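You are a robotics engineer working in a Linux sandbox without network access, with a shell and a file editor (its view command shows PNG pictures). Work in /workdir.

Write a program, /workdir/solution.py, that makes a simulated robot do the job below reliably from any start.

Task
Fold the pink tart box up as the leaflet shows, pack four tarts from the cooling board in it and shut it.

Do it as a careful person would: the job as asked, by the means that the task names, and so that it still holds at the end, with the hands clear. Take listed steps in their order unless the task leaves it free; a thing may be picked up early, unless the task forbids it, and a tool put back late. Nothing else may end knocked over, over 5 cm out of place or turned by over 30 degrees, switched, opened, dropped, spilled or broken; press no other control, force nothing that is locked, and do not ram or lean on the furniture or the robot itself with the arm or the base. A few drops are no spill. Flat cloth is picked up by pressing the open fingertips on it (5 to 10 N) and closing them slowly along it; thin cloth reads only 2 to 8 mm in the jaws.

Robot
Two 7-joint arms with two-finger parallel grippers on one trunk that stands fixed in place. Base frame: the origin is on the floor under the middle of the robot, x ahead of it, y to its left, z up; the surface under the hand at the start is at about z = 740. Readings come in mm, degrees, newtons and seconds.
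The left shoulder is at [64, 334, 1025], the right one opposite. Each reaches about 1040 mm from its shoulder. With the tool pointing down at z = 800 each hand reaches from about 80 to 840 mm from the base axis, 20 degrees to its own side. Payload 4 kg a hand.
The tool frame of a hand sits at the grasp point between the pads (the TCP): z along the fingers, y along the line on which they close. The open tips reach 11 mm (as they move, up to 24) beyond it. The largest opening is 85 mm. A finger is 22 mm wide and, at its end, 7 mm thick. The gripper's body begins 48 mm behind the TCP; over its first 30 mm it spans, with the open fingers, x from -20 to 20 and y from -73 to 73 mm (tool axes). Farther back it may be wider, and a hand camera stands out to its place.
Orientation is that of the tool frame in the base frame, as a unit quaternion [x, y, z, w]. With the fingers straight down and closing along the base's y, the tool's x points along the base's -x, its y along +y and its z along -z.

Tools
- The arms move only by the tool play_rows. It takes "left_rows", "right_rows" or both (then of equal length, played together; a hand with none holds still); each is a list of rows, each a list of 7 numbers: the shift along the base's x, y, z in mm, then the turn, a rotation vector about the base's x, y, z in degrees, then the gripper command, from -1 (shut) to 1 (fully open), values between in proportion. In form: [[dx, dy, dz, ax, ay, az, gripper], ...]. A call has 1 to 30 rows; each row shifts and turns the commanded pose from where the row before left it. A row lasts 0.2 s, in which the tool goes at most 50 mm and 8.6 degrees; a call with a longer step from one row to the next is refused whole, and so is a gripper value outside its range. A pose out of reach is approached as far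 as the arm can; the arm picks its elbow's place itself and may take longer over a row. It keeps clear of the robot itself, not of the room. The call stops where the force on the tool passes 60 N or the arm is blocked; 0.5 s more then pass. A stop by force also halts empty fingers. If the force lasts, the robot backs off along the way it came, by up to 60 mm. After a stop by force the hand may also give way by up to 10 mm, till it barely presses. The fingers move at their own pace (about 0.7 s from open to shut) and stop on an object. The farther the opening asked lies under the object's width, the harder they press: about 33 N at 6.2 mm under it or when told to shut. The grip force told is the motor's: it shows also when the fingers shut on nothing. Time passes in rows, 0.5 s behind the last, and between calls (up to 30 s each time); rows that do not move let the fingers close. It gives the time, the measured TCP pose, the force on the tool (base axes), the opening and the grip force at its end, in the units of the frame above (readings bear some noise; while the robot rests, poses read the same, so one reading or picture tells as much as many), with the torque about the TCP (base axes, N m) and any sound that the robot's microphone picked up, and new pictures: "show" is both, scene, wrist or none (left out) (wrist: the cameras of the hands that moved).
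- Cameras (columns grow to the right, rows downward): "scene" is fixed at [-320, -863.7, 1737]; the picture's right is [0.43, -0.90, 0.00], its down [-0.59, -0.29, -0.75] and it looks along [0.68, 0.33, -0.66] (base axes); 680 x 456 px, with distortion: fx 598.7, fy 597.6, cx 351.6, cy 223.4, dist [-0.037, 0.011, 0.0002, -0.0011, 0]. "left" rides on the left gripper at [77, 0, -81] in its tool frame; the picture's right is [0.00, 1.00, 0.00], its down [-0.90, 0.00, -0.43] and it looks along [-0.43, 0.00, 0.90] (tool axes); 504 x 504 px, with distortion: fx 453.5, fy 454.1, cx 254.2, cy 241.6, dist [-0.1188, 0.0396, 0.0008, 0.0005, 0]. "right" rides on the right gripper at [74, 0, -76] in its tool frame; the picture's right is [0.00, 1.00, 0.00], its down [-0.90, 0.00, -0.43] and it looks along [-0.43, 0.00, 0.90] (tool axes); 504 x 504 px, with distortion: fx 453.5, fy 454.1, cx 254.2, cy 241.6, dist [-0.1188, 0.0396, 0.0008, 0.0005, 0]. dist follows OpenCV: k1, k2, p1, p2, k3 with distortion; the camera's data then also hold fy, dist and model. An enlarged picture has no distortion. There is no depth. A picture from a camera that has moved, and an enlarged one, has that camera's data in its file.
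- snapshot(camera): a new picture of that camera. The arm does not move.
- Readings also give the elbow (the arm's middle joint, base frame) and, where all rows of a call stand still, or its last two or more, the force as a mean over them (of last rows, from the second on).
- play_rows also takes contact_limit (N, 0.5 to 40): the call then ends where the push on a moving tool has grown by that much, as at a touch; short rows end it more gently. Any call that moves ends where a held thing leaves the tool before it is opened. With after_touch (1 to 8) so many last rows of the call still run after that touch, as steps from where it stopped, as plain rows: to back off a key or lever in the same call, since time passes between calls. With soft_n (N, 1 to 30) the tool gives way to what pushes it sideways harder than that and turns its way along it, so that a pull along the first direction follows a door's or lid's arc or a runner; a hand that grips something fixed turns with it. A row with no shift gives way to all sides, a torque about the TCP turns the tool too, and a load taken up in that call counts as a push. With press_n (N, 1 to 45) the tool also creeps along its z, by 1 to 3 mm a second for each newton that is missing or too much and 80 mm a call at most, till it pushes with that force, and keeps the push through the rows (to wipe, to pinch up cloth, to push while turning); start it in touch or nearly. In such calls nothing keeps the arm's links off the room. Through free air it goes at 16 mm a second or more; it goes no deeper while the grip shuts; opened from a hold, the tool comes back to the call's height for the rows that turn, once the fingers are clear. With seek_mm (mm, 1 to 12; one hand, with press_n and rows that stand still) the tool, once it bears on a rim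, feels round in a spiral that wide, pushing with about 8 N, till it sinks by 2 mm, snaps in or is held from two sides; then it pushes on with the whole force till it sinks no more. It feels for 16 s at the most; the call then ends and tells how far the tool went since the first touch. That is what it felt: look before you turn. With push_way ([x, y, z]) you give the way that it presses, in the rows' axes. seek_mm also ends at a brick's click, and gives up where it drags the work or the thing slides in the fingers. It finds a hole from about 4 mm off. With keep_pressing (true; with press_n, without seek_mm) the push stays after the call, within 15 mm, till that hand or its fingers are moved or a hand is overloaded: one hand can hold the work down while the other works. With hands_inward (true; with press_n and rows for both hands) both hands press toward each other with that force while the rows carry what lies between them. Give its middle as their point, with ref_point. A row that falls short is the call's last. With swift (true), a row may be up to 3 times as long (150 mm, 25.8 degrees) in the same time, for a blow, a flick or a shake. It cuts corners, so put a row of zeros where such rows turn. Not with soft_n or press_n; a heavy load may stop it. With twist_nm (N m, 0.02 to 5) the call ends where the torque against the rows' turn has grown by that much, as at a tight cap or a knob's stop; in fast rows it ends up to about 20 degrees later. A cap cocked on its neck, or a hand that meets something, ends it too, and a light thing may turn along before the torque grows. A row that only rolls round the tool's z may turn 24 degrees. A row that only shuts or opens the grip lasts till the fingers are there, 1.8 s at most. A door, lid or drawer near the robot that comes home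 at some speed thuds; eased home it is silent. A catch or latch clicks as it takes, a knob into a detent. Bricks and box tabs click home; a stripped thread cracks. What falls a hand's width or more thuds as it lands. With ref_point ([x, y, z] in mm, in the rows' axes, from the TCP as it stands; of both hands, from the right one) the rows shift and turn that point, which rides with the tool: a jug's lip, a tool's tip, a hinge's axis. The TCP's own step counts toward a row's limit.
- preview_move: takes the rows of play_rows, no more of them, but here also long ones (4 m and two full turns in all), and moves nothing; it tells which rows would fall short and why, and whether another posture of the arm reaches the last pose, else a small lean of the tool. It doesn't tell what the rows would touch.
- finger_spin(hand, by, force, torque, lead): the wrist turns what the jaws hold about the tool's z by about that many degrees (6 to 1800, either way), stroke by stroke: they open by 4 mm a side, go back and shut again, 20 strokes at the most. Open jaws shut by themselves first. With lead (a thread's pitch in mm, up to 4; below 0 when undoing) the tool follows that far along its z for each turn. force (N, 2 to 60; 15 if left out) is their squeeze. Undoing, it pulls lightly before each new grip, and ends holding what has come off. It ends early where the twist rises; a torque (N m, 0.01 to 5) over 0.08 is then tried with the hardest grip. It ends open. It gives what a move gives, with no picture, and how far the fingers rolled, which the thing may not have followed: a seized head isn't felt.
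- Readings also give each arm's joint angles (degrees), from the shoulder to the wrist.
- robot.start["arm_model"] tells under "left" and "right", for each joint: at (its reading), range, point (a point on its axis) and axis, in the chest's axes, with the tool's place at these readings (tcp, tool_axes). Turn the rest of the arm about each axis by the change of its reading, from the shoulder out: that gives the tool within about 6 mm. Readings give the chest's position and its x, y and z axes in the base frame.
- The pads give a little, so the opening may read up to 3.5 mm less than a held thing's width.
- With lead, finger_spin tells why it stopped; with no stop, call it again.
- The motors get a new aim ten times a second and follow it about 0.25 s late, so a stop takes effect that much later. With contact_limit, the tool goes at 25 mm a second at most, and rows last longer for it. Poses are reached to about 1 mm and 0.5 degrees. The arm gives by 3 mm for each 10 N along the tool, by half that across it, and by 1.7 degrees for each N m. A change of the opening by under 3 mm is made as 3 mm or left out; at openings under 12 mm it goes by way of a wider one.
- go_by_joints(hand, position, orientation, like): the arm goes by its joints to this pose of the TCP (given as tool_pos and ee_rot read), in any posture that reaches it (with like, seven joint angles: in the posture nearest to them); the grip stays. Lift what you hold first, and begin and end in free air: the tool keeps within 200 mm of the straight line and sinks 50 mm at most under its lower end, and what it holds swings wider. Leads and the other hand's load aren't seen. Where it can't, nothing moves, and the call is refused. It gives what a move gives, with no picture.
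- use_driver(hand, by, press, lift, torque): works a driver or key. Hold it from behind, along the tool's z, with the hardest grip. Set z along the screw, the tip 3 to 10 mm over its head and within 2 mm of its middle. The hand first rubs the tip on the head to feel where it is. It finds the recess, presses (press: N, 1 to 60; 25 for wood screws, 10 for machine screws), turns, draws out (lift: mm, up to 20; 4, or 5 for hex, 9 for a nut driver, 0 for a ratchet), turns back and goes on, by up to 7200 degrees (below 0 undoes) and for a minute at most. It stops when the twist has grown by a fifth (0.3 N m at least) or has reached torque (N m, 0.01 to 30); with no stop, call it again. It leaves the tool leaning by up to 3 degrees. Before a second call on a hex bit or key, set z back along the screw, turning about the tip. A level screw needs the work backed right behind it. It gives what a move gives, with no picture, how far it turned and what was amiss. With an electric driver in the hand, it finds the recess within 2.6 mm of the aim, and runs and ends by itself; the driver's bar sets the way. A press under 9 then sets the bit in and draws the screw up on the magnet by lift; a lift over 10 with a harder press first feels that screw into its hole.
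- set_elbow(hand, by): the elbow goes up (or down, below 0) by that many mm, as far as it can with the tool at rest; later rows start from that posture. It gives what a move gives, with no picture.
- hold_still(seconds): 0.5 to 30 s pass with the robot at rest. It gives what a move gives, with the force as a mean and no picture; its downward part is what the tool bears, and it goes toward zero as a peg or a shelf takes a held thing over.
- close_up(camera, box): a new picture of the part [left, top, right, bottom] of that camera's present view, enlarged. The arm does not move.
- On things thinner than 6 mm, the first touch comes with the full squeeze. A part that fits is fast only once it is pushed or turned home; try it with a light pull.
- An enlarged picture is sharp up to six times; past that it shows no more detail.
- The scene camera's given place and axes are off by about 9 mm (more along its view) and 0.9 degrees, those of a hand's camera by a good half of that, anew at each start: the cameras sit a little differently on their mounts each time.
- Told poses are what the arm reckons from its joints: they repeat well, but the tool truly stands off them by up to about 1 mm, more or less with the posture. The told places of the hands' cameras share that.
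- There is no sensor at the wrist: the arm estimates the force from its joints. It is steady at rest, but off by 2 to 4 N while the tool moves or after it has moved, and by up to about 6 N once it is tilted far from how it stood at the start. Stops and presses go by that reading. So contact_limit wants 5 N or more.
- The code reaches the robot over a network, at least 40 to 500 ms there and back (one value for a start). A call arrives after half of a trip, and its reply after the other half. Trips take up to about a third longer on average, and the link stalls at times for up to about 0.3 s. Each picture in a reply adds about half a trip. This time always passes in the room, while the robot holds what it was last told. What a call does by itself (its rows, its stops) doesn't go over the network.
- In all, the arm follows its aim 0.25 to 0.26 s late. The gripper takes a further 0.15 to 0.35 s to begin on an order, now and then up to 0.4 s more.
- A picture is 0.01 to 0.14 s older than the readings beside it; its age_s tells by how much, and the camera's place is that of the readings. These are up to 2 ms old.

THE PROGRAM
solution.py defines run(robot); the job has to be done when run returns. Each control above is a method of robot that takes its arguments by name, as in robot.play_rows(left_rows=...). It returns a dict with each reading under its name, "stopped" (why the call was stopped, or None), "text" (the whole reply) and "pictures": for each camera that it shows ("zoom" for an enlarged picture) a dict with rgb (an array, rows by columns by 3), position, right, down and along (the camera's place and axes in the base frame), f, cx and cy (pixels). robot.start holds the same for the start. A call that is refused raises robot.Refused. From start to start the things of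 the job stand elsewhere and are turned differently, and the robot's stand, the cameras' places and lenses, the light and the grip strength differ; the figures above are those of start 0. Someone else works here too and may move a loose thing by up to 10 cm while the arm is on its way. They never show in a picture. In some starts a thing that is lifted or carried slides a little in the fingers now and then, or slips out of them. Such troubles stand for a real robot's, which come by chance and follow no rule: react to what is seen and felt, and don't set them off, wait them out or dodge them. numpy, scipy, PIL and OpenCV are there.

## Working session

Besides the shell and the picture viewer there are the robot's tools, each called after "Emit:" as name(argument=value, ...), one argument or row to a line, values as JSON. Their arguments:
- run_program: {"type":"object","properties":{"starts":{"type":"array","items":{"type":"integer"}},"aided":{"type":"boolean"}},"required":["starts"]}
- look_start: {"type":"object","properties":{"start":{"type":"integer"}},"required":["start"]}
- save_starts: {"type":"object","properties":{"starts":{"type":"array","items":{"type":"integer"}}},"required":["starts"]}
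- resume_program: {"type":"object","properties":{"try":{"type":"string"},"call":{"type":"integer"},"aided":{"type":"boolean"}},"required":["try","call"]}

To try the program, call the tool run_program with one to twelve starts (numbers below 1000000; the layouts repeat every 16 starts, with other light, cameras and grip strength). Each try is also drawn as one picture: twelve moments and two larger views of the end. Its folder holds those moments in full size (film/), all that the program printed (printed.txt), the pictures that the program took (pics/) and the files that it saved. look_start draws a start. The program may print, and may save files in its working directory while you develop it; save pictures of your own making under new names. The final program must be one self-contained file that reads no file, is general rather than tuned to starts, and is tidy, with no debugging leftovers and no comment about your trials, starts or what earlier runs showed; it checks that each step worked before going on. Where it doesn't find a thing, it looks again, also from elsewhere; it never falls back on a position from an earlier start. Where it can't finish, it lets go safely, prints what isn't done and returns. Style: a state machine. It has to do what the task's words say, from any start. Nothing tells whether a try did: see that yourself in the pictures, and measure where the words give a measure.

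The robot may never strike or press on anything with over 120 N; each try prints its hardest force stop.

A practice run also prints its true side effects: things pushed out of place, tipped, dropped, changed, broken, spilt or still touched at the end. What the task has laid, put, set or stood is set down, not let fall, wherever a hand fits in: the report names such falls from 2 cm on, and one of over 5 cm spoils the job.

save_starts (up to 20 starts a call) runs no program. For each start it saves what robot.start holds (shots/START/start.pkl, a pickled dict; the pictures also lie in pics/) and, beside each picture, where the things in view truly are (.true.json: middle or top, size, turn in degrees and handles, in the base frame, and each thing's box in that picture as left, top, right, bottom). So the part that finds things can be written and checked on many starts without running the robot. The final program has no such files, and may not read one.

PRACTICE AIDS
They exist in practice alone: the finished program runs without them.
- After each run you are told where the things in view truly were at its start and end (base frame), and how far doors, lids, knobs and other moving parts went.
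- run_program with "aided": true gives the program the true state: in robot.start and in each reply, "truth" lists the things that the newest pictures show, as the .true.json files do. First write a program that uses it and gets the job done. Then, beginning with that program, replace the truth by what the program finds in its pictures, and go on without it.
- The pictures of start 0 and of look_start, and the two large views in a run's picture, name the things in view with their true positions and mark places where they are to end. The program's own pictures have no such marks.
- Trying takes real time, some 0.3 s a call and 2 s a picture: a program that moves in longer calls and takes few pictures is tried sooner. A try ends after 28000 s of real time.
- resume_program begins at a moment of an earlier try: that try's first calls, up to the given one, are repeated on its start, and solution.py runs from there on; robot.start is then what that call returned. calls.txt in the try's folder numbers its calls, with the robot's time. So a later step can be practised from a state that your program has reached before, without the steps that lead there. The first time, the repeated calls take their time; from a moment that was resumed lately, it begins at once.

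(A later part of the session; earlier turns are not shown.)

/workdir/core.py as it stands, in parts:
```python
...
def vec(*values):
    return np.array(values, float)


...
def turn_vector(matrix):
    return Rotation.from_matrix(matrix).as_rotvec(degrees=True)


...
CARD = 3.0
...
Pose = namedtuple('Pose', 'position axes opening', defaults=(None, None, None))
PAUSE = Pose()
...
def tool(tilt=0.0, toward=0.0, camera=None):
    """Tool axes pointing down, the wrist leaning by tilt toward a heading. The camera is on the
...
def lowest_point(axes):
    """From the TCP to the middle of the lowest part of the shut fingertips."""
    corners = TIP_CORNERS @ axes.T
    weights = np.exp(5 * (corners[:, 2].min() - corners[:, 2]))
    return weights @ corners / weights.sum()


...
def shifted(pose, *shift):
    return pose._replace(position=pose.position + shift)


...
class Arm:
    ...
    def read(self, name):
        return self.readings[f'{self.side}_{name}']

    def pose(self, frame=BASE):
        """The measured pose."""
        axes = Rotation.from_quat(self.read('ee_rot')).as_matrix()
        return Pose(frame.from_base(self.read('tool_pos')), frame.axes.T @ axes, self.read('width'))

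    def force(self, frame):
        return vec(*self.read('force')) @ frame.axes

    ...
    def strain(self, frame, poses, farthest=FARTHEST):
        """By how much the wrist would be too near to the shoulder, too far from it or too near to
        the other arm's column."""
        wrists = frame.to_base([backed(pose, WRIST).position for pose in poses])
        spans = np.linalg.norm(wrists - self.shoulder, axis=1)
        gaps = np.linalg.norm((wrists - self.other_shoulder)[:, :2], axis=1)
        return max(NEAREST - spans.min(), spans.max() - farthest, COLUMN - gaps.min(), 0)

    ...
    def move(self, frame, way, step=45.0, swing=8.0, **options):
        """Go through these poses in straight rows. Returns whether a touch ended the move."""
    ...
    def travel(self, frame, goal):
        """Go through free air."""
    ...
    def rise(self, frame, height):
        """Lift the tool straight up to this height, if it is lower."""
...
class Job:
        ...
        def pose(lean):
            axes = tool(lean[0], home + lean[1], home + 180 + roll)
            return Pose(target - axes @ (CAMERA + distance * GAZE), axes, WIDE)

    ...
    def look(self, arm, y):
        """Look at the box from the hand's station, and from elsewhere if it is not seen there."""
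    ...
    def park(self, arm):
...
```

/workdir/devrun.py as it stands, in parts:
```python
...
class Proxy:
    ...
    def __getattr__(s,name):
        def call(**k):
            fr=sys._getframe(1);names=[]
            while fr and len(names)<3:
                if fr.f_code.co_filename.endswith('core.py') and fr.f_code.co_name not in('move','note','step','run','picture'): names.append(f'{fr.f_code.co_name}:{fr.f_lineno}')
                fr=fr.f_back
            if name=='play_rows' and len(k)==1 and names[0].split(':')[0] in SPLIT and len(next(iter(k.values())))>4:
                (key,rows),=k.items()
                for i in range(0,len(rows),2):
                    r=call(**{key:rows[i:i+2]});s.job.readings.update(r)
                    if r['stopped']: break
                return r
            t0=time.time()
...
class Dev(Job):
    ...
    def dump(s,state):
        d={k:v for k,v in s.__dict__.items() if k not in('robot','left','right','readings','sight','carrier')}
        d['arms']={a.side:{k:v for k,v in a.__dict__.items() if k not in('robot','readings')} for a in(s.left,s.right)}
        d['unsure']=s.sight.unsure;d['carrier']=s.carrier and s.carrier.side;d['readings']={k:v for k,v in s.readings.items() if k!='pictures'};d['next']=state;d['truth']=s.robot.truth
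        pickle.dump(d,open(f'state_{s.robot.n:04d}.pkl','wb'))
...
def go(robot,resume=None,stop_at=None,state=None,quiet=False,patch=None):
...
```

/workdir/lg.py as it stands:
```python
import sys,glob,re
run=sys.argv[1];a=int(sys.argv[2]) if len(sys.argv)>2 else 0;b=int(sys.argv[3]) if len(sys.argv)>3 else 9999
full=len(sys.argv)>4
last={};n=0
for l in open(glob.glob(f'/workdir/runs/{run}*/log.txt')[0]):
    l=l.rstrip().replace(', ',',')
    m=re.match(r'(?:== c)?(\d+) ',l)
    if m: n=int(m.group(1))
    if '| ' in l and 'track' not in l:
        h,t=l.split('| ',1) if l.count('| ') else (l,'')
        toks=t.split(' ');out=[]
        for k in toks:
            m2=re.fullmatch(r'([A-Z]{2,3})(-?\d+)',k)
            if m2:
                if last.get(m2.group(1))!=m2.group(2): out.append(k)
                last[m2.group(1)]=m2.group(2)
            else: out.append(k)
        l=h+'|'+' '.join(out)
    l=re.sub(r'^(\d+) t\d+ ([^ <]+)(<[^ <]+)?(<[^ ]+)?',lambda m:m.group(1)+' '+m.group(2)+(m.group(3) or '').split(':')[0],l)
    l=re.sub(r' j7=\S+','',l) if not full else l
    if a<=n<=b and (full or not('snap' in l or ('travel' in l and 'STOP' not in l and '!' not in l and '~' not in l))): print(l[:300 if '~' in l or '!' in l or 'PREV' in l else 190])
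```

View /workdir/runs/056_start7/film/10_292s.png

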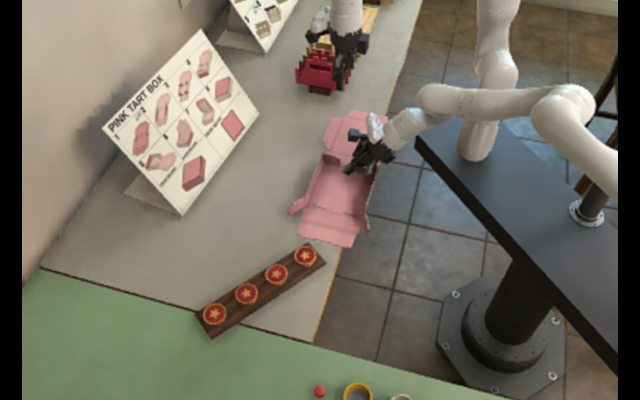

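```bash
cd /workdir && grep -h "press_down" runs/056_start14/log.txt runs/056_start7/log.txt runs/054_start3/log.txt | grep " L[0-9]" | grep -v touches | cut -c1-170 | sed 's/press_down:[0-9]*<//' | head -24
cat > solution.py <<'E'
import sys;sys.path.insert(0,'/workdir')
from devrun import go,Done
import core
from core import *
def patch(j):
    def exp():
        j.park(j.right);arm=j.left;box=j.box
        for tilt,toward,n in((39,18,34),(39,0,34),(36,18,34),(39,18,26)):
            j.look(arm,58);box=j.box
            axes=tool(tilt,toward);spot=Pose(vec(0,58,CARD)-lowest_point(axes),axes,0)
            arm.travel(box,shifted(spot,0,0,90));arm.move(box,[shifted(spot,0,0,2.5),PAUSE])
            print('--',tilt,toward,n,arm.strain(box,[spot]))
            try:
                for k in range(5):
                    arm.move(box,[PAUSE]*2,press_n=n,push_way=[0,0,-1],keep_pressing=True)
                    p=arm.pose(box);print(np.round(p.position-spot.position,1),np.round(turn_vector(p.axes@axes.T),1),np.round(arm.force(box),1),arm.read('torque'))
            except Failure as e: print(e)
            arm.rise(box,130)
        raise Done
    j.fold_front_ears=exp
def run(robot): go(robot,resume=('056_start7',134),patch=patch)
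E
```

```text
97 t165 hold:1168<fold_left_side:1464 L6 tip[0.5, -53.0, 8.7] F[13.8, -1.7, 32.5] w0.0 j7=17/68/-44/77/30/18/29,el443 | box[-2.9, 1.0] -0.4 RS90 RBE-30 RF
98 t166 hold:1168<fold_left_side:1464 L3 tip[0.4, -53.0, 8.9] F[7.2, -0.1, 32.9] w0.0 j7=17/68/-43/78/30/16/29,el444 | box[-2.9, 1.0] -0.4 RS90 RBE-30 RFE
146 t261 hold:1168<fold_front_ears:1481 L6 tip[-12.2, 56.2, 8.9] F[9.8, -1.0, 30.7] w0.0 j7=66/61/-2/76/-109/-26/81,el490 | box[-3.4, 0.9] -0.4 LS86 LBE93
147 t263 hold:1168<fold_front_ears:1481 L3 tip[-12.5, 56.2, 8.9] F[3.8, 0.7, 32.1] w0.0 j7=67/61/-2/76/-108/-26/80,el491 | box[-4.2, 1.6] -0.4 LS86 LBE93 
239 t438 fold_lid:1522 L6 tip[-4.9, 171.6, 8.8] F[14.3, -4.3, 31.9] w0.0 j7=62/63/-18/75/91/24/-93,el478 | box[-0.8, 1.0] 0.2 FW89 WT82 IW97 LS91 LBE92 LF
240 t439 fold_lid:1522 L3 tip[-4.8, 171.5, 8.9] F[7.5, -1.0, 31.8] w0.0 j7=62/63/-17/76/94/23/-97,el479 | box[-0.8, 1.0] 0.2 FW89 WT82 IW97 LS91 LBE92 LFE
95 t172 hold:1168<fold_left_side:1464 L6 tip[-1.0, -51.9, 9.1] F[10.8, -4.0, 31.1] w0.0 j7=27/75/-53/67/62/25/-4,el398 | box[-4.4, 0.5] -0.5 RS90 RBE-27 R
96 t173 hold:1168<fold_left_side:1464 L3 tip[-1.2, -51.9, 9.2] F[2.6, -1.6, 32.0] w0.0 j7=27/75/-52/68/63/23/-5,el400 | box[-5.1, 1.2] -0.5 RS90 RBE-27 RF
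144 t274 hold:1168<fold_front_ears:1481 L6 tip[-12.8, 57.0, 9.0] F[11.5, -5.7, 27.2] w0.0 j7=75/73/2/44/43/42/-77,el408 | box[-4.7, 1.4] -0.6 LS87 LBE92 L
145 t276 hold:1168<fold_front_ears:1481 L3 tip[-13.3, 57.6, 9.9] F[0.3, -1.8, -0.1] w0.0 j7=76/73/2/45/43/42/-78,el410 | box[-4.7, 1.4] -0.6 LS87 LBE92 LF
154 t291 hold:1168<fold_front_ears:1481 L6 tip[-13.1, 56.9, 9.0] F[10.1, -7.1, 27.8] w0.0 j7=75/73/2/45/42/41/-76,el409 | box[-5.1, 2.0] 0.2 LS87 LBE92 LF
155 t292 hold:1168<fold_front_ears:1481 L3 tip[-13.2, 57.0, 10.1] F[1.5, -2.9, 0.5] w0.0 j7=76/72/3/46/42/40/-77,el412 | box[-5.1, 2.0] 0.2 LS87 LBE92 LFE
164 t307 hold:1168<fold_front_ears:1481 L6 tip[-13.4, 58.3, 9.0] F[10.2, -7.0, 26.9] w0.0 j7=76/73/4/44/39/41/-73,el406 | box[-5.8, 2.0] -0.5 LS87 LBE92 L
165 t309 hold:1168<fold_front_ears:1481 L3 tip[-13.1, 58.1, 10.0] F[-0.5, -2.8, -2.2] w0.0 j7=76/73/5/45/39/40/-74,el409 | box[-5.8, 2.0] -0.5 LS87 LBE92 
174 t324 hold:1168<fold_front_ears:1481 L6 tip[-12.5, 57.3, 9.1] F[11.8, -6.5, 28.2] w0.0 j7=76/74/5/43/37/41/-72,el403 | box[-5.4, 1.9] -0.1 LS87 LBE92 L
175 t326 hold:1168<fold_front_ears:1481 L3 tip[-13.2, 57.1, 10.0] F[0.9, -1.8, 0.3] w0.0 j7=77/73/7/45/38/39/-74,el407 | box[-6.8, 1.9] -0.1 LS87 LBE92 LF
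96 t171 hold:1158<fold_left_side:1454 L2 tip[-3.0, 43.3, 12.1] F[1.7, 0.0, 1.2] w0.0 j7=69/63/-12/69/72/34/-94,el474 | box[-0.7, -0.5] -0.2 RS90 RBE-30 RF
97 t173 hold:1158<fold_left_side:1454 L6 tip[-7.1, 44.3, 9.9] F[12.0, -2.5, 29.1] w0.0 j7=70/64/-9/69/74/33/-97,el471 | box[-4.9, 0.8] -0.2 RS90 RBE-30 RF
98 t174 hold:1158<fold_left_side:1454 L3 tip[-7.2, 44.3, 10.0] F[5.3, -1.6, 30.7] w0.0 j7=71/64/-8/70/75/32/-99,el472 | box[-4.9, 0.8] -0.2 RS90 RBE-30 RF
143 t264 hold:1158<fold_back_ears:1462 L2 tip[-2.1, -41.7, 13.7] F[1.2, 0.8, 0.8] w0.0 j7=36/63/-34/83/94/13/-62,el480 | box[-0.7, -0.2] 0.0 LS87 LBE-37 L
144 t266 hold:1158<fold_back_ears:1462 L6 tip[-4.1, -41.3, 10.3] F[12.2, -1.9, 31.0] w0.0 j7=36/64/-34/84/103/12/-70,el474 | box[-2.9, 0.6] 0.0 LS87 LBE-3
145 t267 hold:1158<fold_back_ears:1462 L3 tip[-4.2, -41.3, 10.4] F[7.8, -0.6, 31.1] w0.0 j7=35/64/-36/84/108/14/-74,el469 | box[-2.9, 0.6] 0.0 LS87 LBE-37
```

Emit:
resume_program(
  try="056_start7",
  call=134,
  aided=true,
)

```text
start 7: the program ran to its end; ended at 252 s after 0 calls; force stops 0; side effects: tart box is still touched; picture: runs/057_start7/film.png
truly, at the start (base frame, mm): pink tart box middle [636.0, -464.0, 741.0], turned 134.0 degrees; tart middle [897.0, -195.0, 759.0], turned 99.0 degrees; pink tart box inside top [635.0, -465.0, 743.0], turned 134.0 degrees; tart middle [733.0, -220.0, 759.0], turned 173.0 degrees; tart middle [815.0, -207.0, 759.0], turned 136.0 degrees; tart middle [651.0, -232.0, 759.0], turned -150.0 degrees; pink tart box right back ear middle [494.0, -465.0, 741.0], turned to 0.0 degrees (shut 90.0, open 0.0); pink tart box back wall middle [561.0, -536.0, 741.0], turned to -0.0 degrees (shut 90.0, open 0.0); pink tart box right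 side middle [568.0, -393.0, 741.0], turned to 0.0 degrees (shut 90.0, open 0.0); pink tart box right lid wing middle [427.0, -542.0, 741.0], turned to 0.0 degrees (shut 90.0, open 0.0); pink tart box lid middle [491.0, -604.0, 741.0], turned to 0.0 degrees (shut 90.0, open 0.0); pink tart box left back ear middle [630.0, -606.0, 741.0], turned to 0.0 degrees (shut 90.0, open 0.0); pink tart box right front ear middle [644.0, -321.0, 741.0], turned to -0.0 degrees (shut 90.0, open 0.0); pink tart box left side middle [704.0, -535.0, 741.0], turned to 0.0 degrees (shut 90.0, open 0.0); pink tart box left lid wing middle [550.0, -669.0, 741.0], turned to 0.0 degrees (shut 90.0, open 0.0); pink tart box front wall middle [710.0, -393.0, 741.0], turned to -0.0 degrees (shut 90.0, open 0.0)
truly, at the end (base frame, mm): pink tart box middle [463.0, -379.0, 741.0], turned 135.0 degrees; tart middle [897.0, -195.0, 759.0], turned 99.0 degrees; pink tart box inside top [461.0, -381.0, 743.0], turned 135.0 degrees; tart middle [733.0, -220.0, 759.0], turned 173.0 degrees; tart middle [815.0, -207.0, 759.0], turned 136.0 degrees; tart middle [651.0, -232.0, 759.0], turned -150.0 degrees; pink tart box front wall middle [536.0, -306.0, 742.0], turned to 0.4 degrees (shut 90.0, open 0.0); pink tart box wall top middle [553.0, -289.0, 742.0], turned to -0.1 degrees (shut 90.0, open 0.0); pink tart box right front ear middle [470.0, -243.0, 761.0], turned to -27.3 degrees (shut 90.0, open 0.0); pink tart box right side middle [407.0, -324.0, 763.0], turned to 83.5 degrees (shut 90.0, open 0.0); pink tart box inner wall middle [571.0, -272.0, 742.0], turned to 0.1 degrees (shut 90.0, open 0.0); pink tart box left side middle [517.0, -434.0, 763.0], turned to 86.6 degrees (shut 90.0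, open 0.0); pink tart box left front ear middle [600.0, -375.0, 762.0], turned to -35.8 degrees (shut 90.0, open 0.0); pink tart box right back ear middle [369.0, -395.0, 765.0], turned to 91.6 degrees (shut 90.0, open 0.0); pink tart box left back ear middle [445.0, -472.0, 764.0], turned to 91.6 degrees (shut 90.0, open 0.0); pink tart box back wall middle [389.0, -452.0, 741.0], turned to 0.0 degrees (shut 90.0, open 0.0)
truly, parts that move: pink tart box right back ear turns from 90 (shut) to 0 (open) degrees: 0 at the start, -54.7 to 157.6 on the way, 91.6 at the end; pink tart box back wall turns from 90 (shut) to 0 (open) degrees: -0 at the start, -0 to 0.2 on the way, 0 at the end; pink tart box right side turns from 90 (shut) to 0 (open) degrees: 0 at the start, 0 to 153.6 on the way, 83.5 at the end; pink tart box right lid wing turns from 90 (shut) to 0 (open) degrees: 0 at the start, 0 to 0 on the way, 0 at the end; pink tart box lid turns from 90 (shut) to 0 (open) degrees: 0 at the start, -0.1 to 0 on the way, -0.1 at the end; pink tart box left back ear turns from 90 (shut) to 0 (open) degrees: 0 at the start, -67.6 to 158.1 on the way, 91.6 at the end; pink tart box right front ear turns from 90 (shut) to 0 (open) degrees: -0 at the start, -54.7 to -0 on the way, -27.3 at the end; pink tart box left side turns from 90 (shut) to 0 (open) degrees: 0 at the start, -0.1 to 157.3 on the way, 86.6 at the end
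Traceback (most recent call last):
  File "/workdir/devrun.py", line 116, in go
    try: j.run(state or first)
         ~~~~~^^^^^^^^^^^^^^^^
  File "/workdir/core.py", line 1740, in run
    state = self.step(state)
  File "/workdir/devrun.py", line 95, in step
    s.dump(state)
    ~~~~~~^^^^^^^
  File "/workdir/devrun.py", line 88, in dump
    pickle.dump(d,open(f'state_{s.robot.n:04d}.pkl','wb'))
    ~~~~~~~~~~~^^^^^^^^^^^^^^^^^^^^^^^^^^^^^^^^^^^^^^^^^^^
AttributeError: Can't get local object 'patch.<locals>.exp'

end c134 t252 real 0s err[-1.1, -0.3, 0.5] 0.1  | LS87 LBE92 LFE-36 RS84 RBE92 RFE-27
```

```bash
cd /workdir && sed -i "s/if k not in('robot','left','right','readings','sight','carrier')}/if k not in('robot','left','right','readings','sight','carrier') and not callable(v)}/" devrun.py
```

```text
(no output)
```

Emit:
resume_program(
  try="056_start7",
  call=134,
  aided=true,
)

```text
start 7: the program ran to its end; ended at 268 s after 7 calls; force stops 0; side effects: none; picture: runs/058_start7/film.png
truly, at the start (base frame, mm): pink tart box middle [636.0, -464.0, 741.0], turned 134.0 degrees; tart middle [897.0, -195.0, 759.0], turned 99.0 degrees; pink tart box inside top [635.0, -465.0, 743.0], turned 134.0 degrees; tart middle [733.0, -220.0, 759.0], turned 173.0 degrees; tart middle [815.0, -207.0, 759.0], turned 136.0 degrees; tart middle [651.0, -232.0, 759.0], turned -150.0 degrees; pink tart box right back ear middle [494.0, -465.0, 741.0], turned to 0.0 degrees (shut 90.0, open 0.0); pink tart box back wall middle [561.0, -536.0, 741.0], turned to -0.0 degrees (shut 90.0, open 0.0); pink tart box right side middle [568.0, -393.0, 741.0], turned to 0.0 degrees (shut 90.0, open 0.0); pink tart box right lid wing middle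 [427.0, -542.0, 741.0], turned to 0.0 degrees (shut 90.0, open 0.0); pink tart box lid middle [491.0, -604.0, 741.0], turned to 0.0 degrees (shut 90.0, open 0.0); pink tart box left back ear middle [630.0, -606.0, 741.0], turned to 0.0 degrees (shut 90.0, open 0.0); pink tart box right front ear middle [644.0, -321.0, 741.0], turned to -0.0 degrees (shut 90.0, open 0.0); pink tart box left side middle [704.0, -535.0, 741.0], turned to 0.0 degrees (shut 90.0, open 0.0); pink tart box left lid wing middle [550.0, -669.0, 741.0], turned to 0.0 degrees (shut 90.0, open 0.0); pink tart box front wall middle [710.0, -393.0, 741.0], turned to -0.0 degrees (shut 90.0, open 0.0)
truly, at the end (base frame, mm): pink tart box middle [460.0, -375.0, 741.0], turned 136.0 degrees; tart middle [897.0, -195.0, 759.0], turned 99.0 degrees; pink tart box inside top [459.0, -376.0, 743.0], turned 136.0 degrees; tart middle [733.0, -220.0, 759.0], turned 173.0 degrees; tart middle [815.0, -207.0, 759.0], turned 136.0 degrees; tart middle [651.0, -232.0, 759.0], turned -150.0 degrees; pink tart box right back ear middle [367.0, -392.0, 766.0], turned to 91.5 degrees (shut 90.0, open 0.0); pink tart box left back ear middle [444.0, -468.0, 764.0], turned to 91.6 degrees (shut 90.0, open 0.0); pink tart box back wall middle [388.0, -449.0, 742.0], turned to 0.1 degrees (shut 90.0, open 0.0); pink tart box right side middle [404.0, -320.0, 763.0], turned to 83.5 degrees (shut 90.0, open 0.0); pink tart box left side middle [516.0, -429.0, 763.0], turned to 86.6 degrees (shut 90.0, open 0.0); pink tart box lid middle [319.0, -519.0, 742.0], turned to -0.1 degrees (shut 90.0, open 0.0); pink tart box front wall middle [532.0, -301.0, 742.0], turned to 0.4 degrees (shut 90.0, open 0.0); pink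 tart box right lid wing middle [254.0, -459.0, 742.0], turned to 0.0 degrees (shut 90.0, open 0.0); pink tart box right front ear middle [467.0, -238.0, 761.0], turned to -27.3 degrees (shut 90.0, open 0.0); pink tart box left lid wing middle [381.0, -583.0, 742.0], turned to 0.0 degrees (shut 90.0, open 0.0)
truly, parts that move: pink tart box right back ear turns from 90 (shut) to 0 (open) degrees: 0 at the start, 0 to 91.6 on the way, 91.5 at the end; pink tart box back wall turns from 90 (shut) to 0 (open) degrees: -0 at the start, -0 to 0.1 on the way, 0.1 at the end; pink tart box right side turns from 90 (shut) to 0 (open) degrees: 0 at the start, 0 to 83.5 on the way, 83.5 at the end; pink tart box right lid wing turns from 90 (shut) to 0 (open) degrees: 0 at the start, 0 to 0 on the way, 0 at the end; pink tart box lid turns from 90 (shut) to 0 (open) degrees: 0 at the start, -0.1 to 0 on the way, -0.1 at the end; pink tart box left back ear turns from 90 (shut) to 0 (open) degrees: 0 at the start, 0 to 91.6 on the way, 91.6 at the end; pink tart box right front ear turns from 90 (shut) to 0 (open) degrees: -0 at the start, -27.3 to -0 on the way, -27.3 at the end; pink tart box left side turns from 90 (shut) to 0 (open) degrees: 0 at the start, 0 to 86.6 on the way, 86.6 at the end
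c134 t252 fold_front_ears err[-1.1, -0.3, 0.5] 0.1  edge 43,43 | LS87 LBE92 LFE-36 RS84 RBE92 RFE-27
ne 1740, in run
    state = self.step(state)
  File "/workdir/devrun.py", line 101, in step
    try: return super().step(state)
                ~~~~~~~~~~~~^^^^^^^
  File "/workdir/core.py", line 1734, in step
    return getattr(self, state)()
           ~~~~~~~~~~~~~~~~~~~~^^
  File "solution.py", line 11, in exp
    arm.travel(box,shifted(spot,0,0,90));arm.move(box,[shifted(spot,0,0,2.5),PAUSE])
                                         ~~~~~~~~^^^^^^^^^^^^^^^^^^^^^^^^^^^^^^^^^^^
  File "/workdir/core.py", line 695, in move
    reply = self.note(self.robot.play_rows(**rows, **options))
                      ~~~~~~~~~~~~~~~~~~~~^^^^^^^^^^^^^^^^^^^
  File "/workdir/devrun.py", line 32, in call
    if name=='play_rows' and len(k)==1 and names[0].split(':')[0] in SPLIT and len(next(iter(k.values())))>4:
                                           ~~~~~^^^
IndexError: list index out of range

end c141 t268 real 7s err[-0.2, 0.6, 0.5] 0.4  | LS87 LBE92 LFE-36 RS84 RBE92 RFE-27
```

```bash
cd /workdir && sed -i "s/fr.f_code.co_filename.endswith('core.py') and/fr.f_code.co_filename.endswith(('core.py','solution.py')) and/" devrun.py && grep -n "co_filename" devrun.py | cut -c1-120
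```

```text
30:                if fr.f_code.co_filename.endswith(('core.py','solution.py')) and fr.f_code.co_name not in('move','not
```

Emit:
resume_program(
  try="056_start7",
  call=134,
  aided=true,
)

```text
start 7: the program ran to its end; ended at 316 s after 46 calls; force stops 0; side effects: none; picture: runs/059_start7/film.png
truly, at the start (base frame, mm): pink tart box middle [636.0, -464.0, 741.0], turned 134.0 degrees; tart middle [897.0, -195.0, 759.0], turned 99.0 degrees; pink tart box inside top [635.0, -465.0, 743.0], turned 134.0 degrees; tart middle [733.0, -220.0, 759.0], turned 173.0 degrees; tart middle [815.0, -207.0, 759.0], turned 136.0 degrees; tart middle [651.0, -232.0, 759.0], turned -150.0 degrees; pink tart box right back ear middle [494.0, -465.0, 741.0], turned to 0.0 degrees (shut 90.0, open 0.0); pink tart box back wall middle [561.0, -536.0, 741.0], turned to -0.0 degrees (shut 90.0, open 0.0); pink tart box right side middle [568.0, -393.0, 741.0], turned to 0.0 degrees (shut 90.0, open 0.0); pink tart box right lid wing middle [427.0, -542.0, 741.0], turned to 0.0 degrees (shut 90.0, open 0.0); pink tart box lid middle [491.0, -604.0, 741.0], turned to 0.0 degrees (shut 90.0, open 0.0); pink tart box left back ear middle [630.0, -606.0, 741.0], turned to 0.0 degrees (shut 90.0, open 0.0); pink tart box right front ear middle [644.0, -321.0, 741.0], turned to -0.0 degrees (shut 90.0, open 0.0); pink tart box left side middle [704.0, -535.0, 741.0], turned to 0.0 degrees (shut 90.0, open 0.0); pink tart box left lid wing middle [550.0, -669.0, 741.0], turned to 0.0 degrees (shut 90.0, open 0.0); pink tart box front wall middle [710.0, -393.0, 741.0], turned to -0.0 degrees (shut 90.0, open 0.0)
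truly, at the end (base frame, mm): pink tart box middle [465.0, -388.0, 741.0], turned 135.0 degrees; tart middle [897.0, -195.0, 759.0], turned 99.0 degrees; pink tart box inside top [463.0, -390.0, 743.0], turned 135.0 degrees; tart middle [733.0, -220.0, 759.0], turned 173.0 degrees; tart middle [815.0, -207.0, 759.0], turned 136.0 degrees; tart middle [651.0, -232.0, 759.0], turned -150.0 degrees; pink tart box right back ear middle [371.0, -405.0, 765.0], turned to 91.2 degrees (shut 90.0, open 0.0); pink tart box left back ear middle [447.0, -481.0, 764.0], turned to 91.5 degrees (shut 90.0, open 0.0); pink tart box back wall middle [391.0, -461.0, 742.0], turned to 0.0 degrees (shut 90.0, open 0.0); pink tart box right side middle [409.0, -333.0, 763.0], turned to 85.1 degrees (shut 90.0, open 0.0); pink tart box left side middle [519.0, -444.0, 763.0], turned to 86.6 degrees (shut 90.0, open 0.0); pink tart box lid middle [322.0, -530.0, 742.0], turned to -0.0 degrees (shut 90.0, open 0.0); pink tart box front wall middle [538.0, -316.0, 742.0], turned to 0.3 degrees (shut 90.0, open 0.0); pink tart box right lid wing middle [257.0, -469.0, 742.0], turned to -0.0 degrees (shut 90.0, open 0.0); pink tart box right front ear middle [473.0, -252.0, 762.0], turned to -27.3 degrees (shut 90.0, open 0.0); pink tart box left lid wing middle [382.0, -595.0, 742.0], turned to 0.0 degrees (shut 90.0, open 0.0)
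truly, parts that move: pink tart box right back ear turns from 90 (shut) to 0 (open) degrees: 0 at the start, 0 to 93.2 on the way, 91.2 at the end; pink tart box back wall turns from 90 (shut) to 0 (open) degrees: -0 at the start, -0 to 0.3 on the way, 0 at the end; pink tart box right side turns from 90 (shut) to 0 (open) degrees: 0 at the start, 0 to 85.1 on the way, 85.1 at the end; pink tart box right lid wing turns from 90 (shut) to 0 (open) degrees: 0 at the start, 0 to 0 on the way, -0 at the end; pink tart box lid turns from 90 (shut) to 0 (open) degrees: 0 at the start, -0.3 to 0 on the way, -0 at the end; pink tart box left back ear turns from 90 (shut) to 0 (open) degrees: 0 at the start, 0 to 91.6 on the way, 91.5 at the end; pink tart box right front ear turns from 90 (shut) to 0 (open) degrees: -0 at the start, -27.3 to -0 on the way, -27.3 at the end; pink tart box left side turns from 90 (shut) to 0 (open) degrees: 0 at the start, 0 to 86.6 on the way, 86.6 at the end
c134 t252 fold_front_ears err[-1.1, -0.3, 0.5] 0.1  edge 43,43 | LS87 LBE92 LFE-36 RS84 RBE92 RFE-27
-- 39 18 34 0
[-1.9  0.2 -0.6] [0.1 0.2 0.1] [ 2.7 -2.9  7.8] [-0.06, 0.25, 0.05]
[-3.4  1.  -0.9] [0.2 0.9 0.1] [ 8.4 -4.9 22.3] [0.03, 0.26, 0.0]
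[-4.8  1.3 -1.1] [0.4 0.9 0.2] [11.3 -5.9 30.1] [0.08, 0.34, 0.08]
[-5.4  1.5 -1.1] [0.5 1.  0.2] [13.  -6.6 33.2] [0.1, 0.38, 0.07]
[-6.   1.8 -1.1] [0.5 1.1 0.3] [12.  -6.9 33.8] [0.12, 0.41, 0.06]
-- 39 0 34 0
[-2.1  0.6 -0.7] [0.1 0.5 0.3] [ 2.2 -2.3  7.1] [0.0, 0.47, 0.11]
[-4.7  1.6 -1.2] [0.3 1.6 0.3] [ 7.1 -5.3 21.8] [-0.09, 0.48, 0.03]
[-5.1  1.8 -1.3] [0.3 1.8 0.4] [11.8 -7.3 31.3] [0.0, 0.48, 0.03]
[-5.9  2.2 -1.4] [0.4 2.  0.4] [10.8 -6.6 32.4] [-0.01, 0.48, 0.04]
[-6.4  2.4 -1.4] [0.5 2.1 0.3] [11.3 -6.8 33.3] [-0.01, 0.47, 0.06]
-- 36 18 34 6.523279408118924
[-1.4  0.8 -0.6] [-0.1  0.5  0.2] [ 2.5 -4.4  6.4] [-0.33, 0.46, -0.17]
[-3.3  1.8 -0.9] [-0.   1.2  0.3] [ 8.1 -6.9 20.3] [-0.18, 0.5, -0.16]
[-5.1  2.4 -1.3] [0.1 1.7 0.3] [11.8 -8.4 29.8] [-0.17, 0.46, -0.17]
[-5.5  2.6 -1.3] [0.1 1.9 0.2] [11.7 -8.2 32.2] [-0.17, 0.45, -0.18]
the left arm stopped: stopped in row 2 (left hand): the arm was blocked; the commanded pose is now the measured one
-- 39 18 26 4.270521494146351
[-1.2  0.2 -0.5] [ 0.2  0.4 -0.2] [ 2.3 -2.6  6.4] [-0.16, 0.28, -0.06]
[-3.1  0.9 -0.9] [ 0.3  0.8 -0.1] [ 7.6 -4.7 18.3] [-0.08, 0.18, -0.07]
[-4.1  1.5 -1.1] [0.3 1.1 0.1] [ 8.2 -5.1 23.6] [0.0, 0.32, 0.04]
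[-4.5  1.7 -1.1] [0.4 1.1 0.1] [ 9.9 -5.8 25.7] [0.02, 0.34, 0.01]
[-4.8  1.6 -1. ] [0.4 1.1 0.1] [ 8.8 -5.5 25.5] [0.01, 0.35, 0.02]
end c180 t316 real 28s err[-3.0, 0.7, 0.5] -0.2 RS74/85 | LS87 LBE92 LFE-36 RS85 RBE91 RFE-27
```

```bash
cd /workdir && python lg.py 056_start2 186 232 full | grep -v "snap\|lift_elbow" | cut -c1-190; echo; python lg.py 056_start15 160 228 | grep -v "snap\|lift_elbow" | cut -c1-150
```

```text
186 press_down:1177<hold R6 tip[9.9,36.6,3.7] F[11.8,10.7,34.6] w0.0 j7=23/53/-6/79/-13/49/-20,el537 |box[0.2,-0.3] 0.1
187 press_down:1179<hold R3 tip[9.8,36.4,3.6] F[6.9,6.4,33.4] w0.0 j7=23/53/-6/80/-13/48/-19,el539 |box[0.2,-0.3] 0.1
188 travel:754<look L3 tip[124.5,-59.9,194.9] F[-1.2,-0.0,-0.8] w85.2 j7=45/15/-18/135/-92/-42/45,el691 |box[0.2,-0.3] 0.1
   track True 0.95 0.2s err[1.0,0.1,0.5] -0.0  | est
191 travel:754<approach L10 tip[113.0,-158.0,63.2] F[-0.5,-0.8,-1.3] w0.0 j7=-59/64/-58/135/28/-2/62,el477 |box[1.0,0.1] -0.0
192 raise_wall:1314<roll_front L3 tip[103.2,-152.8,-42.9] F[-1.0,1.6,0.0] w0.0 j7=-51/77/-43/130/35/-12/68,el383 |box[-0.0,0.1] -0.0
193 touches:714<raise_wall L1 tip[69.6,-153.0,-42.4] F[0.6,-0.2,-2.6] w0.0 j7=-50/78/-46/125/34/-7/66,el380 |box[-0.0,0.1] -0.0 STOP stopped in row 1 (left hand): the force on the tool chang
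194 touches:714<raise_wall L1 tip[69.2,-152.8,-42.5] F[0.1,-0.1,-1.6] w0.0 j7=-50/77/-46/125/34/-8/66,el381 |box[-0.0,0.1] -0.0 STOP stopped in row 1 (left hand): the force on the tool chang
195 touches:714<raise_wall L1 tip[69.3,-152.9,-42.3] F[1.0,0.7,-1.4] w0.0 j7=-50/77/-46/125/34/-8/66,el381 |box[-0.0,0.1] -0.0 STOP stopped in row 1 (left hand): the force on the tool change
196 touches:714<raise_wall L1 tip[69.0,-153.3,-42.3] F[2.2,-2.8,0.2] w0.0 j7=-50/77/-46/125/34/-8/66,el381 |box[-0.0,0.1] -0.0 STOP stopped in row 1 (left hand): the force on the tool change
197 touches:714<raise_wall L1 tip[69.0,-152.9,-42.0] F[1.2,-1.1,1.0] w0.0 j7=-50/77/-46/125/34/-8/66,el381 |box[0.0,-0.9] -0.0 STOP stopped in row 1 (left hand): the force on the tool change
FAILURE roll_front the finger could not get under the front wall
198 withdraw:1718<recover L4 tip[89.5,-194.4,-3.8] F[-0.9,0.6,-2.0] w0.0 j7=-61/74/-52/127/36/2/66,el404 |box[0.0,-0.9] -0.0
199 rise:798<withdraw L6 tip[89.8,-193.9,184.6] F[-1.3,-0.5,-2.2] w0.0 j7=-73/57/-82/125/21/25/56,el522 |box[0.0,-0.9] -0.0
200 rise:798<withdraw R5 tip[15.7,41.4,153.6] F[1.0,2.9,-3.0] w0.0 j7=24/41/-5/72/-12/68/-24,el601 |box[2.9,1.2] -0.0
201 travel:754<park R5 tip[-40.3,149.5,246.4] F[-0.1,3.3,-1.1] w0.0 j7=23/36/2/63/-1/82/-24,el626 |box[2.9,1.2] -0.0
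203 travel:754<park L11 tip[174.4,-72.6,131.4] F[-0.7,0.3,-2.1] w0.0 j7=119/37/72/139/-176/-9/112,el618 |box[2.9,1.2] -0.0
== c203 t386 roll_front err[2.9,1.2,0.5] -0.0  edge 42,32 |
204 travel:754<look R4 tip[-65.2,44.8,212.2] F[2.0,1.5,-1.7] w84.9 j7=31/48/2/48/-1/84/-32,el566 |box[2.9,1.2] -0.0
   track True 0.87 0.5s err[0.8,-0.6,0.5] -0.0 FW30/0 | est FW30
207 travel:754<approach R4 tip[10.7,37.3,97.2] F[1.3,1.6,-2.0] w0.0 j7=23/46/-6/75/-11/61/-23,el579 |box[0.8,-0.6] -0.0
208 touches:714<press_down R2 tip[11.0,38.1,7.9] F[2.2,3.4,-1.2] w0.0 j7=23/53/-6/79/-11/50/-21,el539 |box[0.8,-0.6] -0.0
209 press_down:1177<hold R6 tip[10.2,37.5,3.9] F[10.7,11.0,33.3] w0.0 j7=23/53/-7/80/-12/49/-20,el538 |box[-0.2,-0.6] -0.0
210 press_down:1179<hold R3 tip[10.0,37.4,3.8] F[8.1,7.8,33.0] w0.0 j7=23/53/-7/80/-12/48/-20,el539 |box[-0.2,-0.6] -0.0
212 travel:754<look L3 tip[123.9,-60.4,195.2] F[0.1,-0.6,-2.0] w85.2 j7=87/15/33/136/-94/-28/46,el690 |box[-0.2,-0.6] -0.0
   track True 0.93 0.5s err[0.4,-0.5,0.5] -0.2  | est FW2
216 travel:754<approach L10 tip[112.3,-157.4,63.9] F[-0.9,0.2,-1.7] w0.0 j7=-57/61/-54/136/63/-6/26,el495 |box[0.4,-0.5] -0.2
217 raise_wall:1314<roll_front L3 tip[103.9,-152.6,-43.1] F[-1.2,-0.9,-1.2] w0.0 j7=-44/71/-33/131/58/-22/42,el422 |box[0.4,-0.5] -0.2
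218 touches:714<raise_wall L1 tip[65.9,-153.3,-42.7] F[7.3,1.2,0.3] w0.0 j7=-45/73/-38/125/61/-16/36,el415 |box[0.4,-0.5] -0.2
219 raise_wall:1317<roll_front L21 tip[52.3,-91.0,29.6] F[2.3,-4.5,-1.2] w0.0 j7=-35/61/-43/128/51/-17/30,el493 |box[0.4,-1.5] -0.2 FW91 LFE90 RS87 RFE90
220 wait:648<raise_wall L0 tip[52.1,-91.0,29.6] F[2.2,-4.5,-1.4] w0.0 j7=-35/61/-43/128/51/-16/30,el493 R0 tip[10.0,37.2,4.0] F[6.7,6.6,33.8] w0.0 j7=23/53/-7/80/-12/48/-20,el539 |box[-0.6,-
221 raise_wall:1319<roll_front L7 tip[114.1,-148.5,92.1] F[0.5,1.1,-2.3] w0.0 j7=-59/58/-61/137/60/-2/24,el513 |box[-0.6,-1.6] -0.2 FW50 LFE86 RFE84
222 rise:798<look L2 tip[113.2,-148.6,114.2] F[-0.2,0.7,-1.1] w0.0 j7=-62/59/-69/136/59/5/23,el508 |box[-0.6,-1.6] -0.2
224 travel:754<look L10 tip[124.3,-60.4,194.5] F[-0.8,-0.3,-2.6] w85.2 j7=7/37/-76/134/-88/-77/43,el624 |box[-0.6,-1.6] -0.2 RS86
   track True 0.92 0.6s err[0.3,-1.0,0.5] -0.2 RBE92/90 | est FW51
228 travel:754<approach L8 tip[10.3,-203.8,113.8] F[-0.0,0.1,-2.2] w44.0 j7=-64/66/-65/125/3/2/13,el464 |box[0.3,-1.0] -0.2
229 tuck_inner_wall:1334<roll_front L3 tip[10.4,-167.6,48.4] F[0.7,0.2,-2.0] w44.0 j7=-56/75/-59/127/6/-11/15,el401 |box[0.3,-1.0] -0.2
230 tuck_inner_wall:1335<roll_front L18 tip[8.6,-67.6,48.5] F[-2.7,-3.6,0.6] w43.1 j7=-14/50/-45/129/-26/-29/14,el560 |box[0.3,-1.0] -0.2 FW91 WT66 IW11 LS84 LFE99 RS85 RFE102
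231 tuck_inner_wall:1337<roll_front L6 tip[7.9,-65.5,39.3] F[-1.0,-3.2,9.1] w43.1 j7=13/40/-24/124/-55/-25/29,el607 |box[0.3,-1.0] -0.2 WT69 IW41 LS87 LFE98 RS87 RFE98
232 tuck_inner_wall:1337<roll_front L4 tip[9.5,-67.3,24.9] F[-2.5,-1.3,1.7] w33.5 j7=28/41/-11/120/-76/-24/46,el604 |box[0.3,-1.0] -0.2 WT97 IW38 LS90 LFE92 RS90 RFE92

161 raise_wall:1314<roll_front L3 tip[102.8,-153.0,-42.6] F[-0.1,0.4,0.3] w0.0 |box[-1.6,0.9] 0.4
162 touches:714<raise_wall L1 tip[68.5,-153.4,-40.9] F[2.4,-1.3,3.0] w0.0 |box[-1.6,-0.1] 0.4 STOP stopped in row 1 (left hand): the force on the tool
163 touches:714<raise_wall L1 tip[68.4,-153.1,-41.3] F[0.7,-0.3,1.9] w0.0 |box[-1.6,-0.1] 0.4 STOP stopped in row 1 (left hand): the force on the tool
164 touches:714<raise_wall L1 tip[69.0,-152.9,-41.1] F[-0.9,-0.4,0.5] w0.0 |box[-1.6,-0.1] 0.4 STOP stopped in row 1 (left hand): the force on the too
165 touches:714<raise_wall L1 tip[68.9,-152.7,-41.2] F[0.5,-0.7,0.8] w0.0 |box[-1.6,-0.1] 0.4 STOP stopped in row 1 (left hand): the force on the tool
166 touches:714<raise_wall L1 tip[69.1,-152.8,-41.0] F[0.6,0.9,1.6] w0.0 |box[-1.6,-0.1] 0.4 STOP stopped in row 1 (left hand): the force on the tool 
FAILURE roll_front the finger could not get under the front wall
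167 withdraw:1718<recover L4 tip[85.4,-196.2,-3.1] F[-0.3,-0.1,0.9] w0.0 |box[-1.6,-0.1] 0.4
168 rise:798<withdraw L5 tip[85.9,-195.5,184.3] F[-0.0,0.1,-2.1] w0.0 |box[-1.6,-0.1] 0.4
169 rise:798<withdraw R5 tip[15.4,41.4,154.4] F[0.6,0.5,-1.1] w0.0 |box[0.4,1.9] 0.4
== c172 t406 roll_front err[0.4,1.9,0.9] 0.4  edge 39,38 |
   track True 0.93 0.6s err[-1.2,0.4,0.9] 0.3  | est FW2
177 touches:714<press_down R2 tip[11.1,37.7,8.1] F[0.3,0.9,-1.7] w0.0 |box[-1.2,0.4] 0.3
178 press_down:1177<hold R6 tip[10.6,37.2,4.0] F[11.7,9.6,34.7] w0.0 |box[-1.2,0.4] 0.3
179 press_down:1179<hold R3 tip[10.4,37.0,3.9] F[5.9,2.9,33.2] w0.0 |box[-2.2,-0.6] 0.3
   track True 0.94 0.5s err[-2.1,-0.7,0.9] 0.2  | est FW2
186 raise_wall:1314<roll_front L3 tip[103.7,-152.6,-42.7] F[-0.8,-0.1,2.6] w0.0 |box[-2.1,-0.7] 0.2
187 touches:714<raise_wall L1 tip[67.2,-152.7,-42.0] F[0.6,-0.6,1.7] w0.0 |box[-2.1,-0.7] 0.2 STOP stopped in row 1 (left hand): the force on the tool
188 touches:714<raise_wall L1 tip[66.3,-152.5,-41.3] F[7.6,0.3,3.0] w0.0 |box[-2.1,-0.7] 0.2
189 raise_wall:1317<roll_front L21 tip[51.8,-91.1,30.0] F[-0.9,-4.0,1.9] w0.0 |box[-2.1,-0.7] 0.2 FW90 LFE90 RFE90
190 wait:648<raise_wall R0 tip[9.6,36.4,3.9] F[4.8,1.7,32.7] w0.0 |box[-2.1,-0.7] 0.2
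191 raise_wall:1319<roll_front L7 tip[114.3,-148.6,92.3] F[1.3,0.3,-0.5] w0.0 |box[-2.1,-0.7] 0.2 FW50 LFE86 RFE86
192 rise:798<look L2 tip[113.4,-148.8,114.1] F[-0.3,-0.9,0.4] w0.0 |box[-2.1,-0.7] 0.2
   track True 0.95 0.6s err[-1.5,0.8,0.9] 0.1  | est FW51
199 tuck_inner_wall:1334<roll_front L3 tip[10.8,-167.9,47.3] F[-0.6,-0.7,2.6] w44.8 |box[-1.5,0.8] 0.1
200 tuck_inner_wall:1335<roll_front L18 tip[9.1,-66.6,48.7] F[-2.8,-4.2,4.3] w44.8 |box[-1.5,-0.2] 0.1 FW91 WT66 IW11 LFE99 RS86 RFE101
201 tuck_inner_wall:1337<roll_front L6 tip[8.5,-64.2,37.0] F[-2.7,-3.9,7.9] w44.0 |box[-1.5,-0.2] 0.1 WT97 IW12 LS91 LFE94 RS91 RFE94
202 tuck_inner_wall:1337<roll_front L4 tip[8.0,-66.2,28.5] F[-2.8,-2.3,11.1] w38.4 |box[-1.5,-0.2] 0.1 WT99 IW41 LFE93 RFE93
203 tuck_inner_wall:1337<roll_front L4 tip[7.7,-67.7,23.2] F[0.7,-2.2,21.1] w36.0 |box[-1.5,-0.2] 0.1 WT98 IW56 LFE92 RFE92
204 tuck_inner_wall:1337<roll_front L3 tip[7.9,-68.0,23.2] F[-0.7,2.4,19.5] w35.6 |box[-1.5,-0.2] 0.1 FW90 WT99 LFE90 RFE90
205 tuck_inner_wall:1338<roll_front L4 tip[7.8,-68.4,23.3] F[-1.4,6.1,17.9] w35.2 |box[-1.5,-0.2] 0.1 IW57
206 tuck_inner_wall:1341<roll_front L6 tip[8.5,-73.9,20.9] F[-1.8,-1.4,13.8] w20.8 |box[-1.5,-0.2] 0.1 FW88 WT97 IW61
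207 tuck_inner_wall:1341<roll_front L5 tip[8.5,-75.3,21.1] F[-1.5,-0.2,13.7] w18.4 |box[-1.5,-0.2] 0.1 WT87 IW76 LS90
208 tuck_inner_wall:1341<roll_front L6 tip[8.4,-75.1,21.3] F[-0.7,0.7,13.7] w18.4 |box[-1.5,-0.2] 0.1 WT86 IW77
209 tuck_inner_wall:1341<roll_front L5 tip[8.2,-74.7,21.6] F[-1.4,-2.8,16.2] w18.0 |box[-1.5,-0.2] 0.1 WT85 IW78 LS89
210 tuck_inner_wall:1342<roll_front L5 tip[30.9,-79.1,83.3] F[-2.5,-0.8,0.0] w35.2 |box[-1.5,-0.2] 0.1 FW52 WT58 IW46 LS87 LFE86 RS90 RFE88
213 tuck_inner_wall:1347<roll_front L1 tip[-10.3,-76.7,53.8] F[-3.4,-0.9,2.7] w0.0 |box[-1.5,-0.2] 0.1 WT66 IW53 LS88
214 tuck_inner_wall:1348<roll_front L10 tip[-9.6,-76.6,51.4] F[-0.9,-0.4,14.2] w0.0 |box[-1.5,-0.2] 0.1 WT67 IW55 LS90 LFE87
215 rise:798<tuck_inner_wall L2 tip[-10.2,-77.6,83.3] F[-2.8,-1.2,-0.4] w0.0 |box[-1.5,-0.2] 0.1 WT58 IW46 LS87 LFE86
217 tuck_inner_wall:1347<roll_front L1 tip[-51.0,-77.5,53.6] F[-2.0,0.3,4.8] w0.0 |box[-2.5,-0.2] 0.1 FW51 WT66 IW53 LS88 RFE87
218 tuck_inner_wall:1348<roll_front L10 tip[-51.1,-76.6,51.5] F[0.1,-0.9,13.7] w0.0 |box[-2.5,-0.2] 0.1 FW52 WT68 IW54 LS90 LFE87
219 rise:798<tuck_inner_wall L2 tip[-50.3,-77.4,82.4] F[-2.1,-0.6,-0.2] w0.0 |box[-2.5,-0.2] 0.1 WT58 IW46 LS87 LFE86
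221 tuck_inner_wall:1347<roll_front L1 tip[32.1,-77.6,52.8] F[-2.0,-0.4,5.1] w0.0 |box[-2.5,-0.2] 0.1 FW51 WT67 IW53 LS89 LFE87
222 tuck_inner_wall:1348<roll_front L10 tip[31.6,-77.5,51.5] F[0.6,-1.5,13.7] w0.0 |box[-2.5,-0.2] 0.1 FW52 IW55 LS90 RBE92
223 rise:798<tuck_inner_wall L2 tip[31.1,-78.2,83.7] F[-2.7,-0.9,0.1] w0.0 |box[-2.5,-0.2] 0.1 FW51 WT58 IW46 LS87 LFE86
224 rise:798<look L2 tip[32.0,-77.6,108.9] F[-2.8,-0.9,-0.4] w0.0 |box[-2.5,-0.2] 0.1
   track True 0.80 2.2s err[-1.4,0.1,0.9] 0.4 IW96/46 LFE90/86 | est FW50 WT59 IW96
FAILURE roll_front the tabs did not catch in their slots
227 rise:798<withdraw R5 tip[17.9,42.2,152.6] F[1.2,-0.4,-2.2] w0.0 |box[2.5,3.1] 0.4 WT57
```

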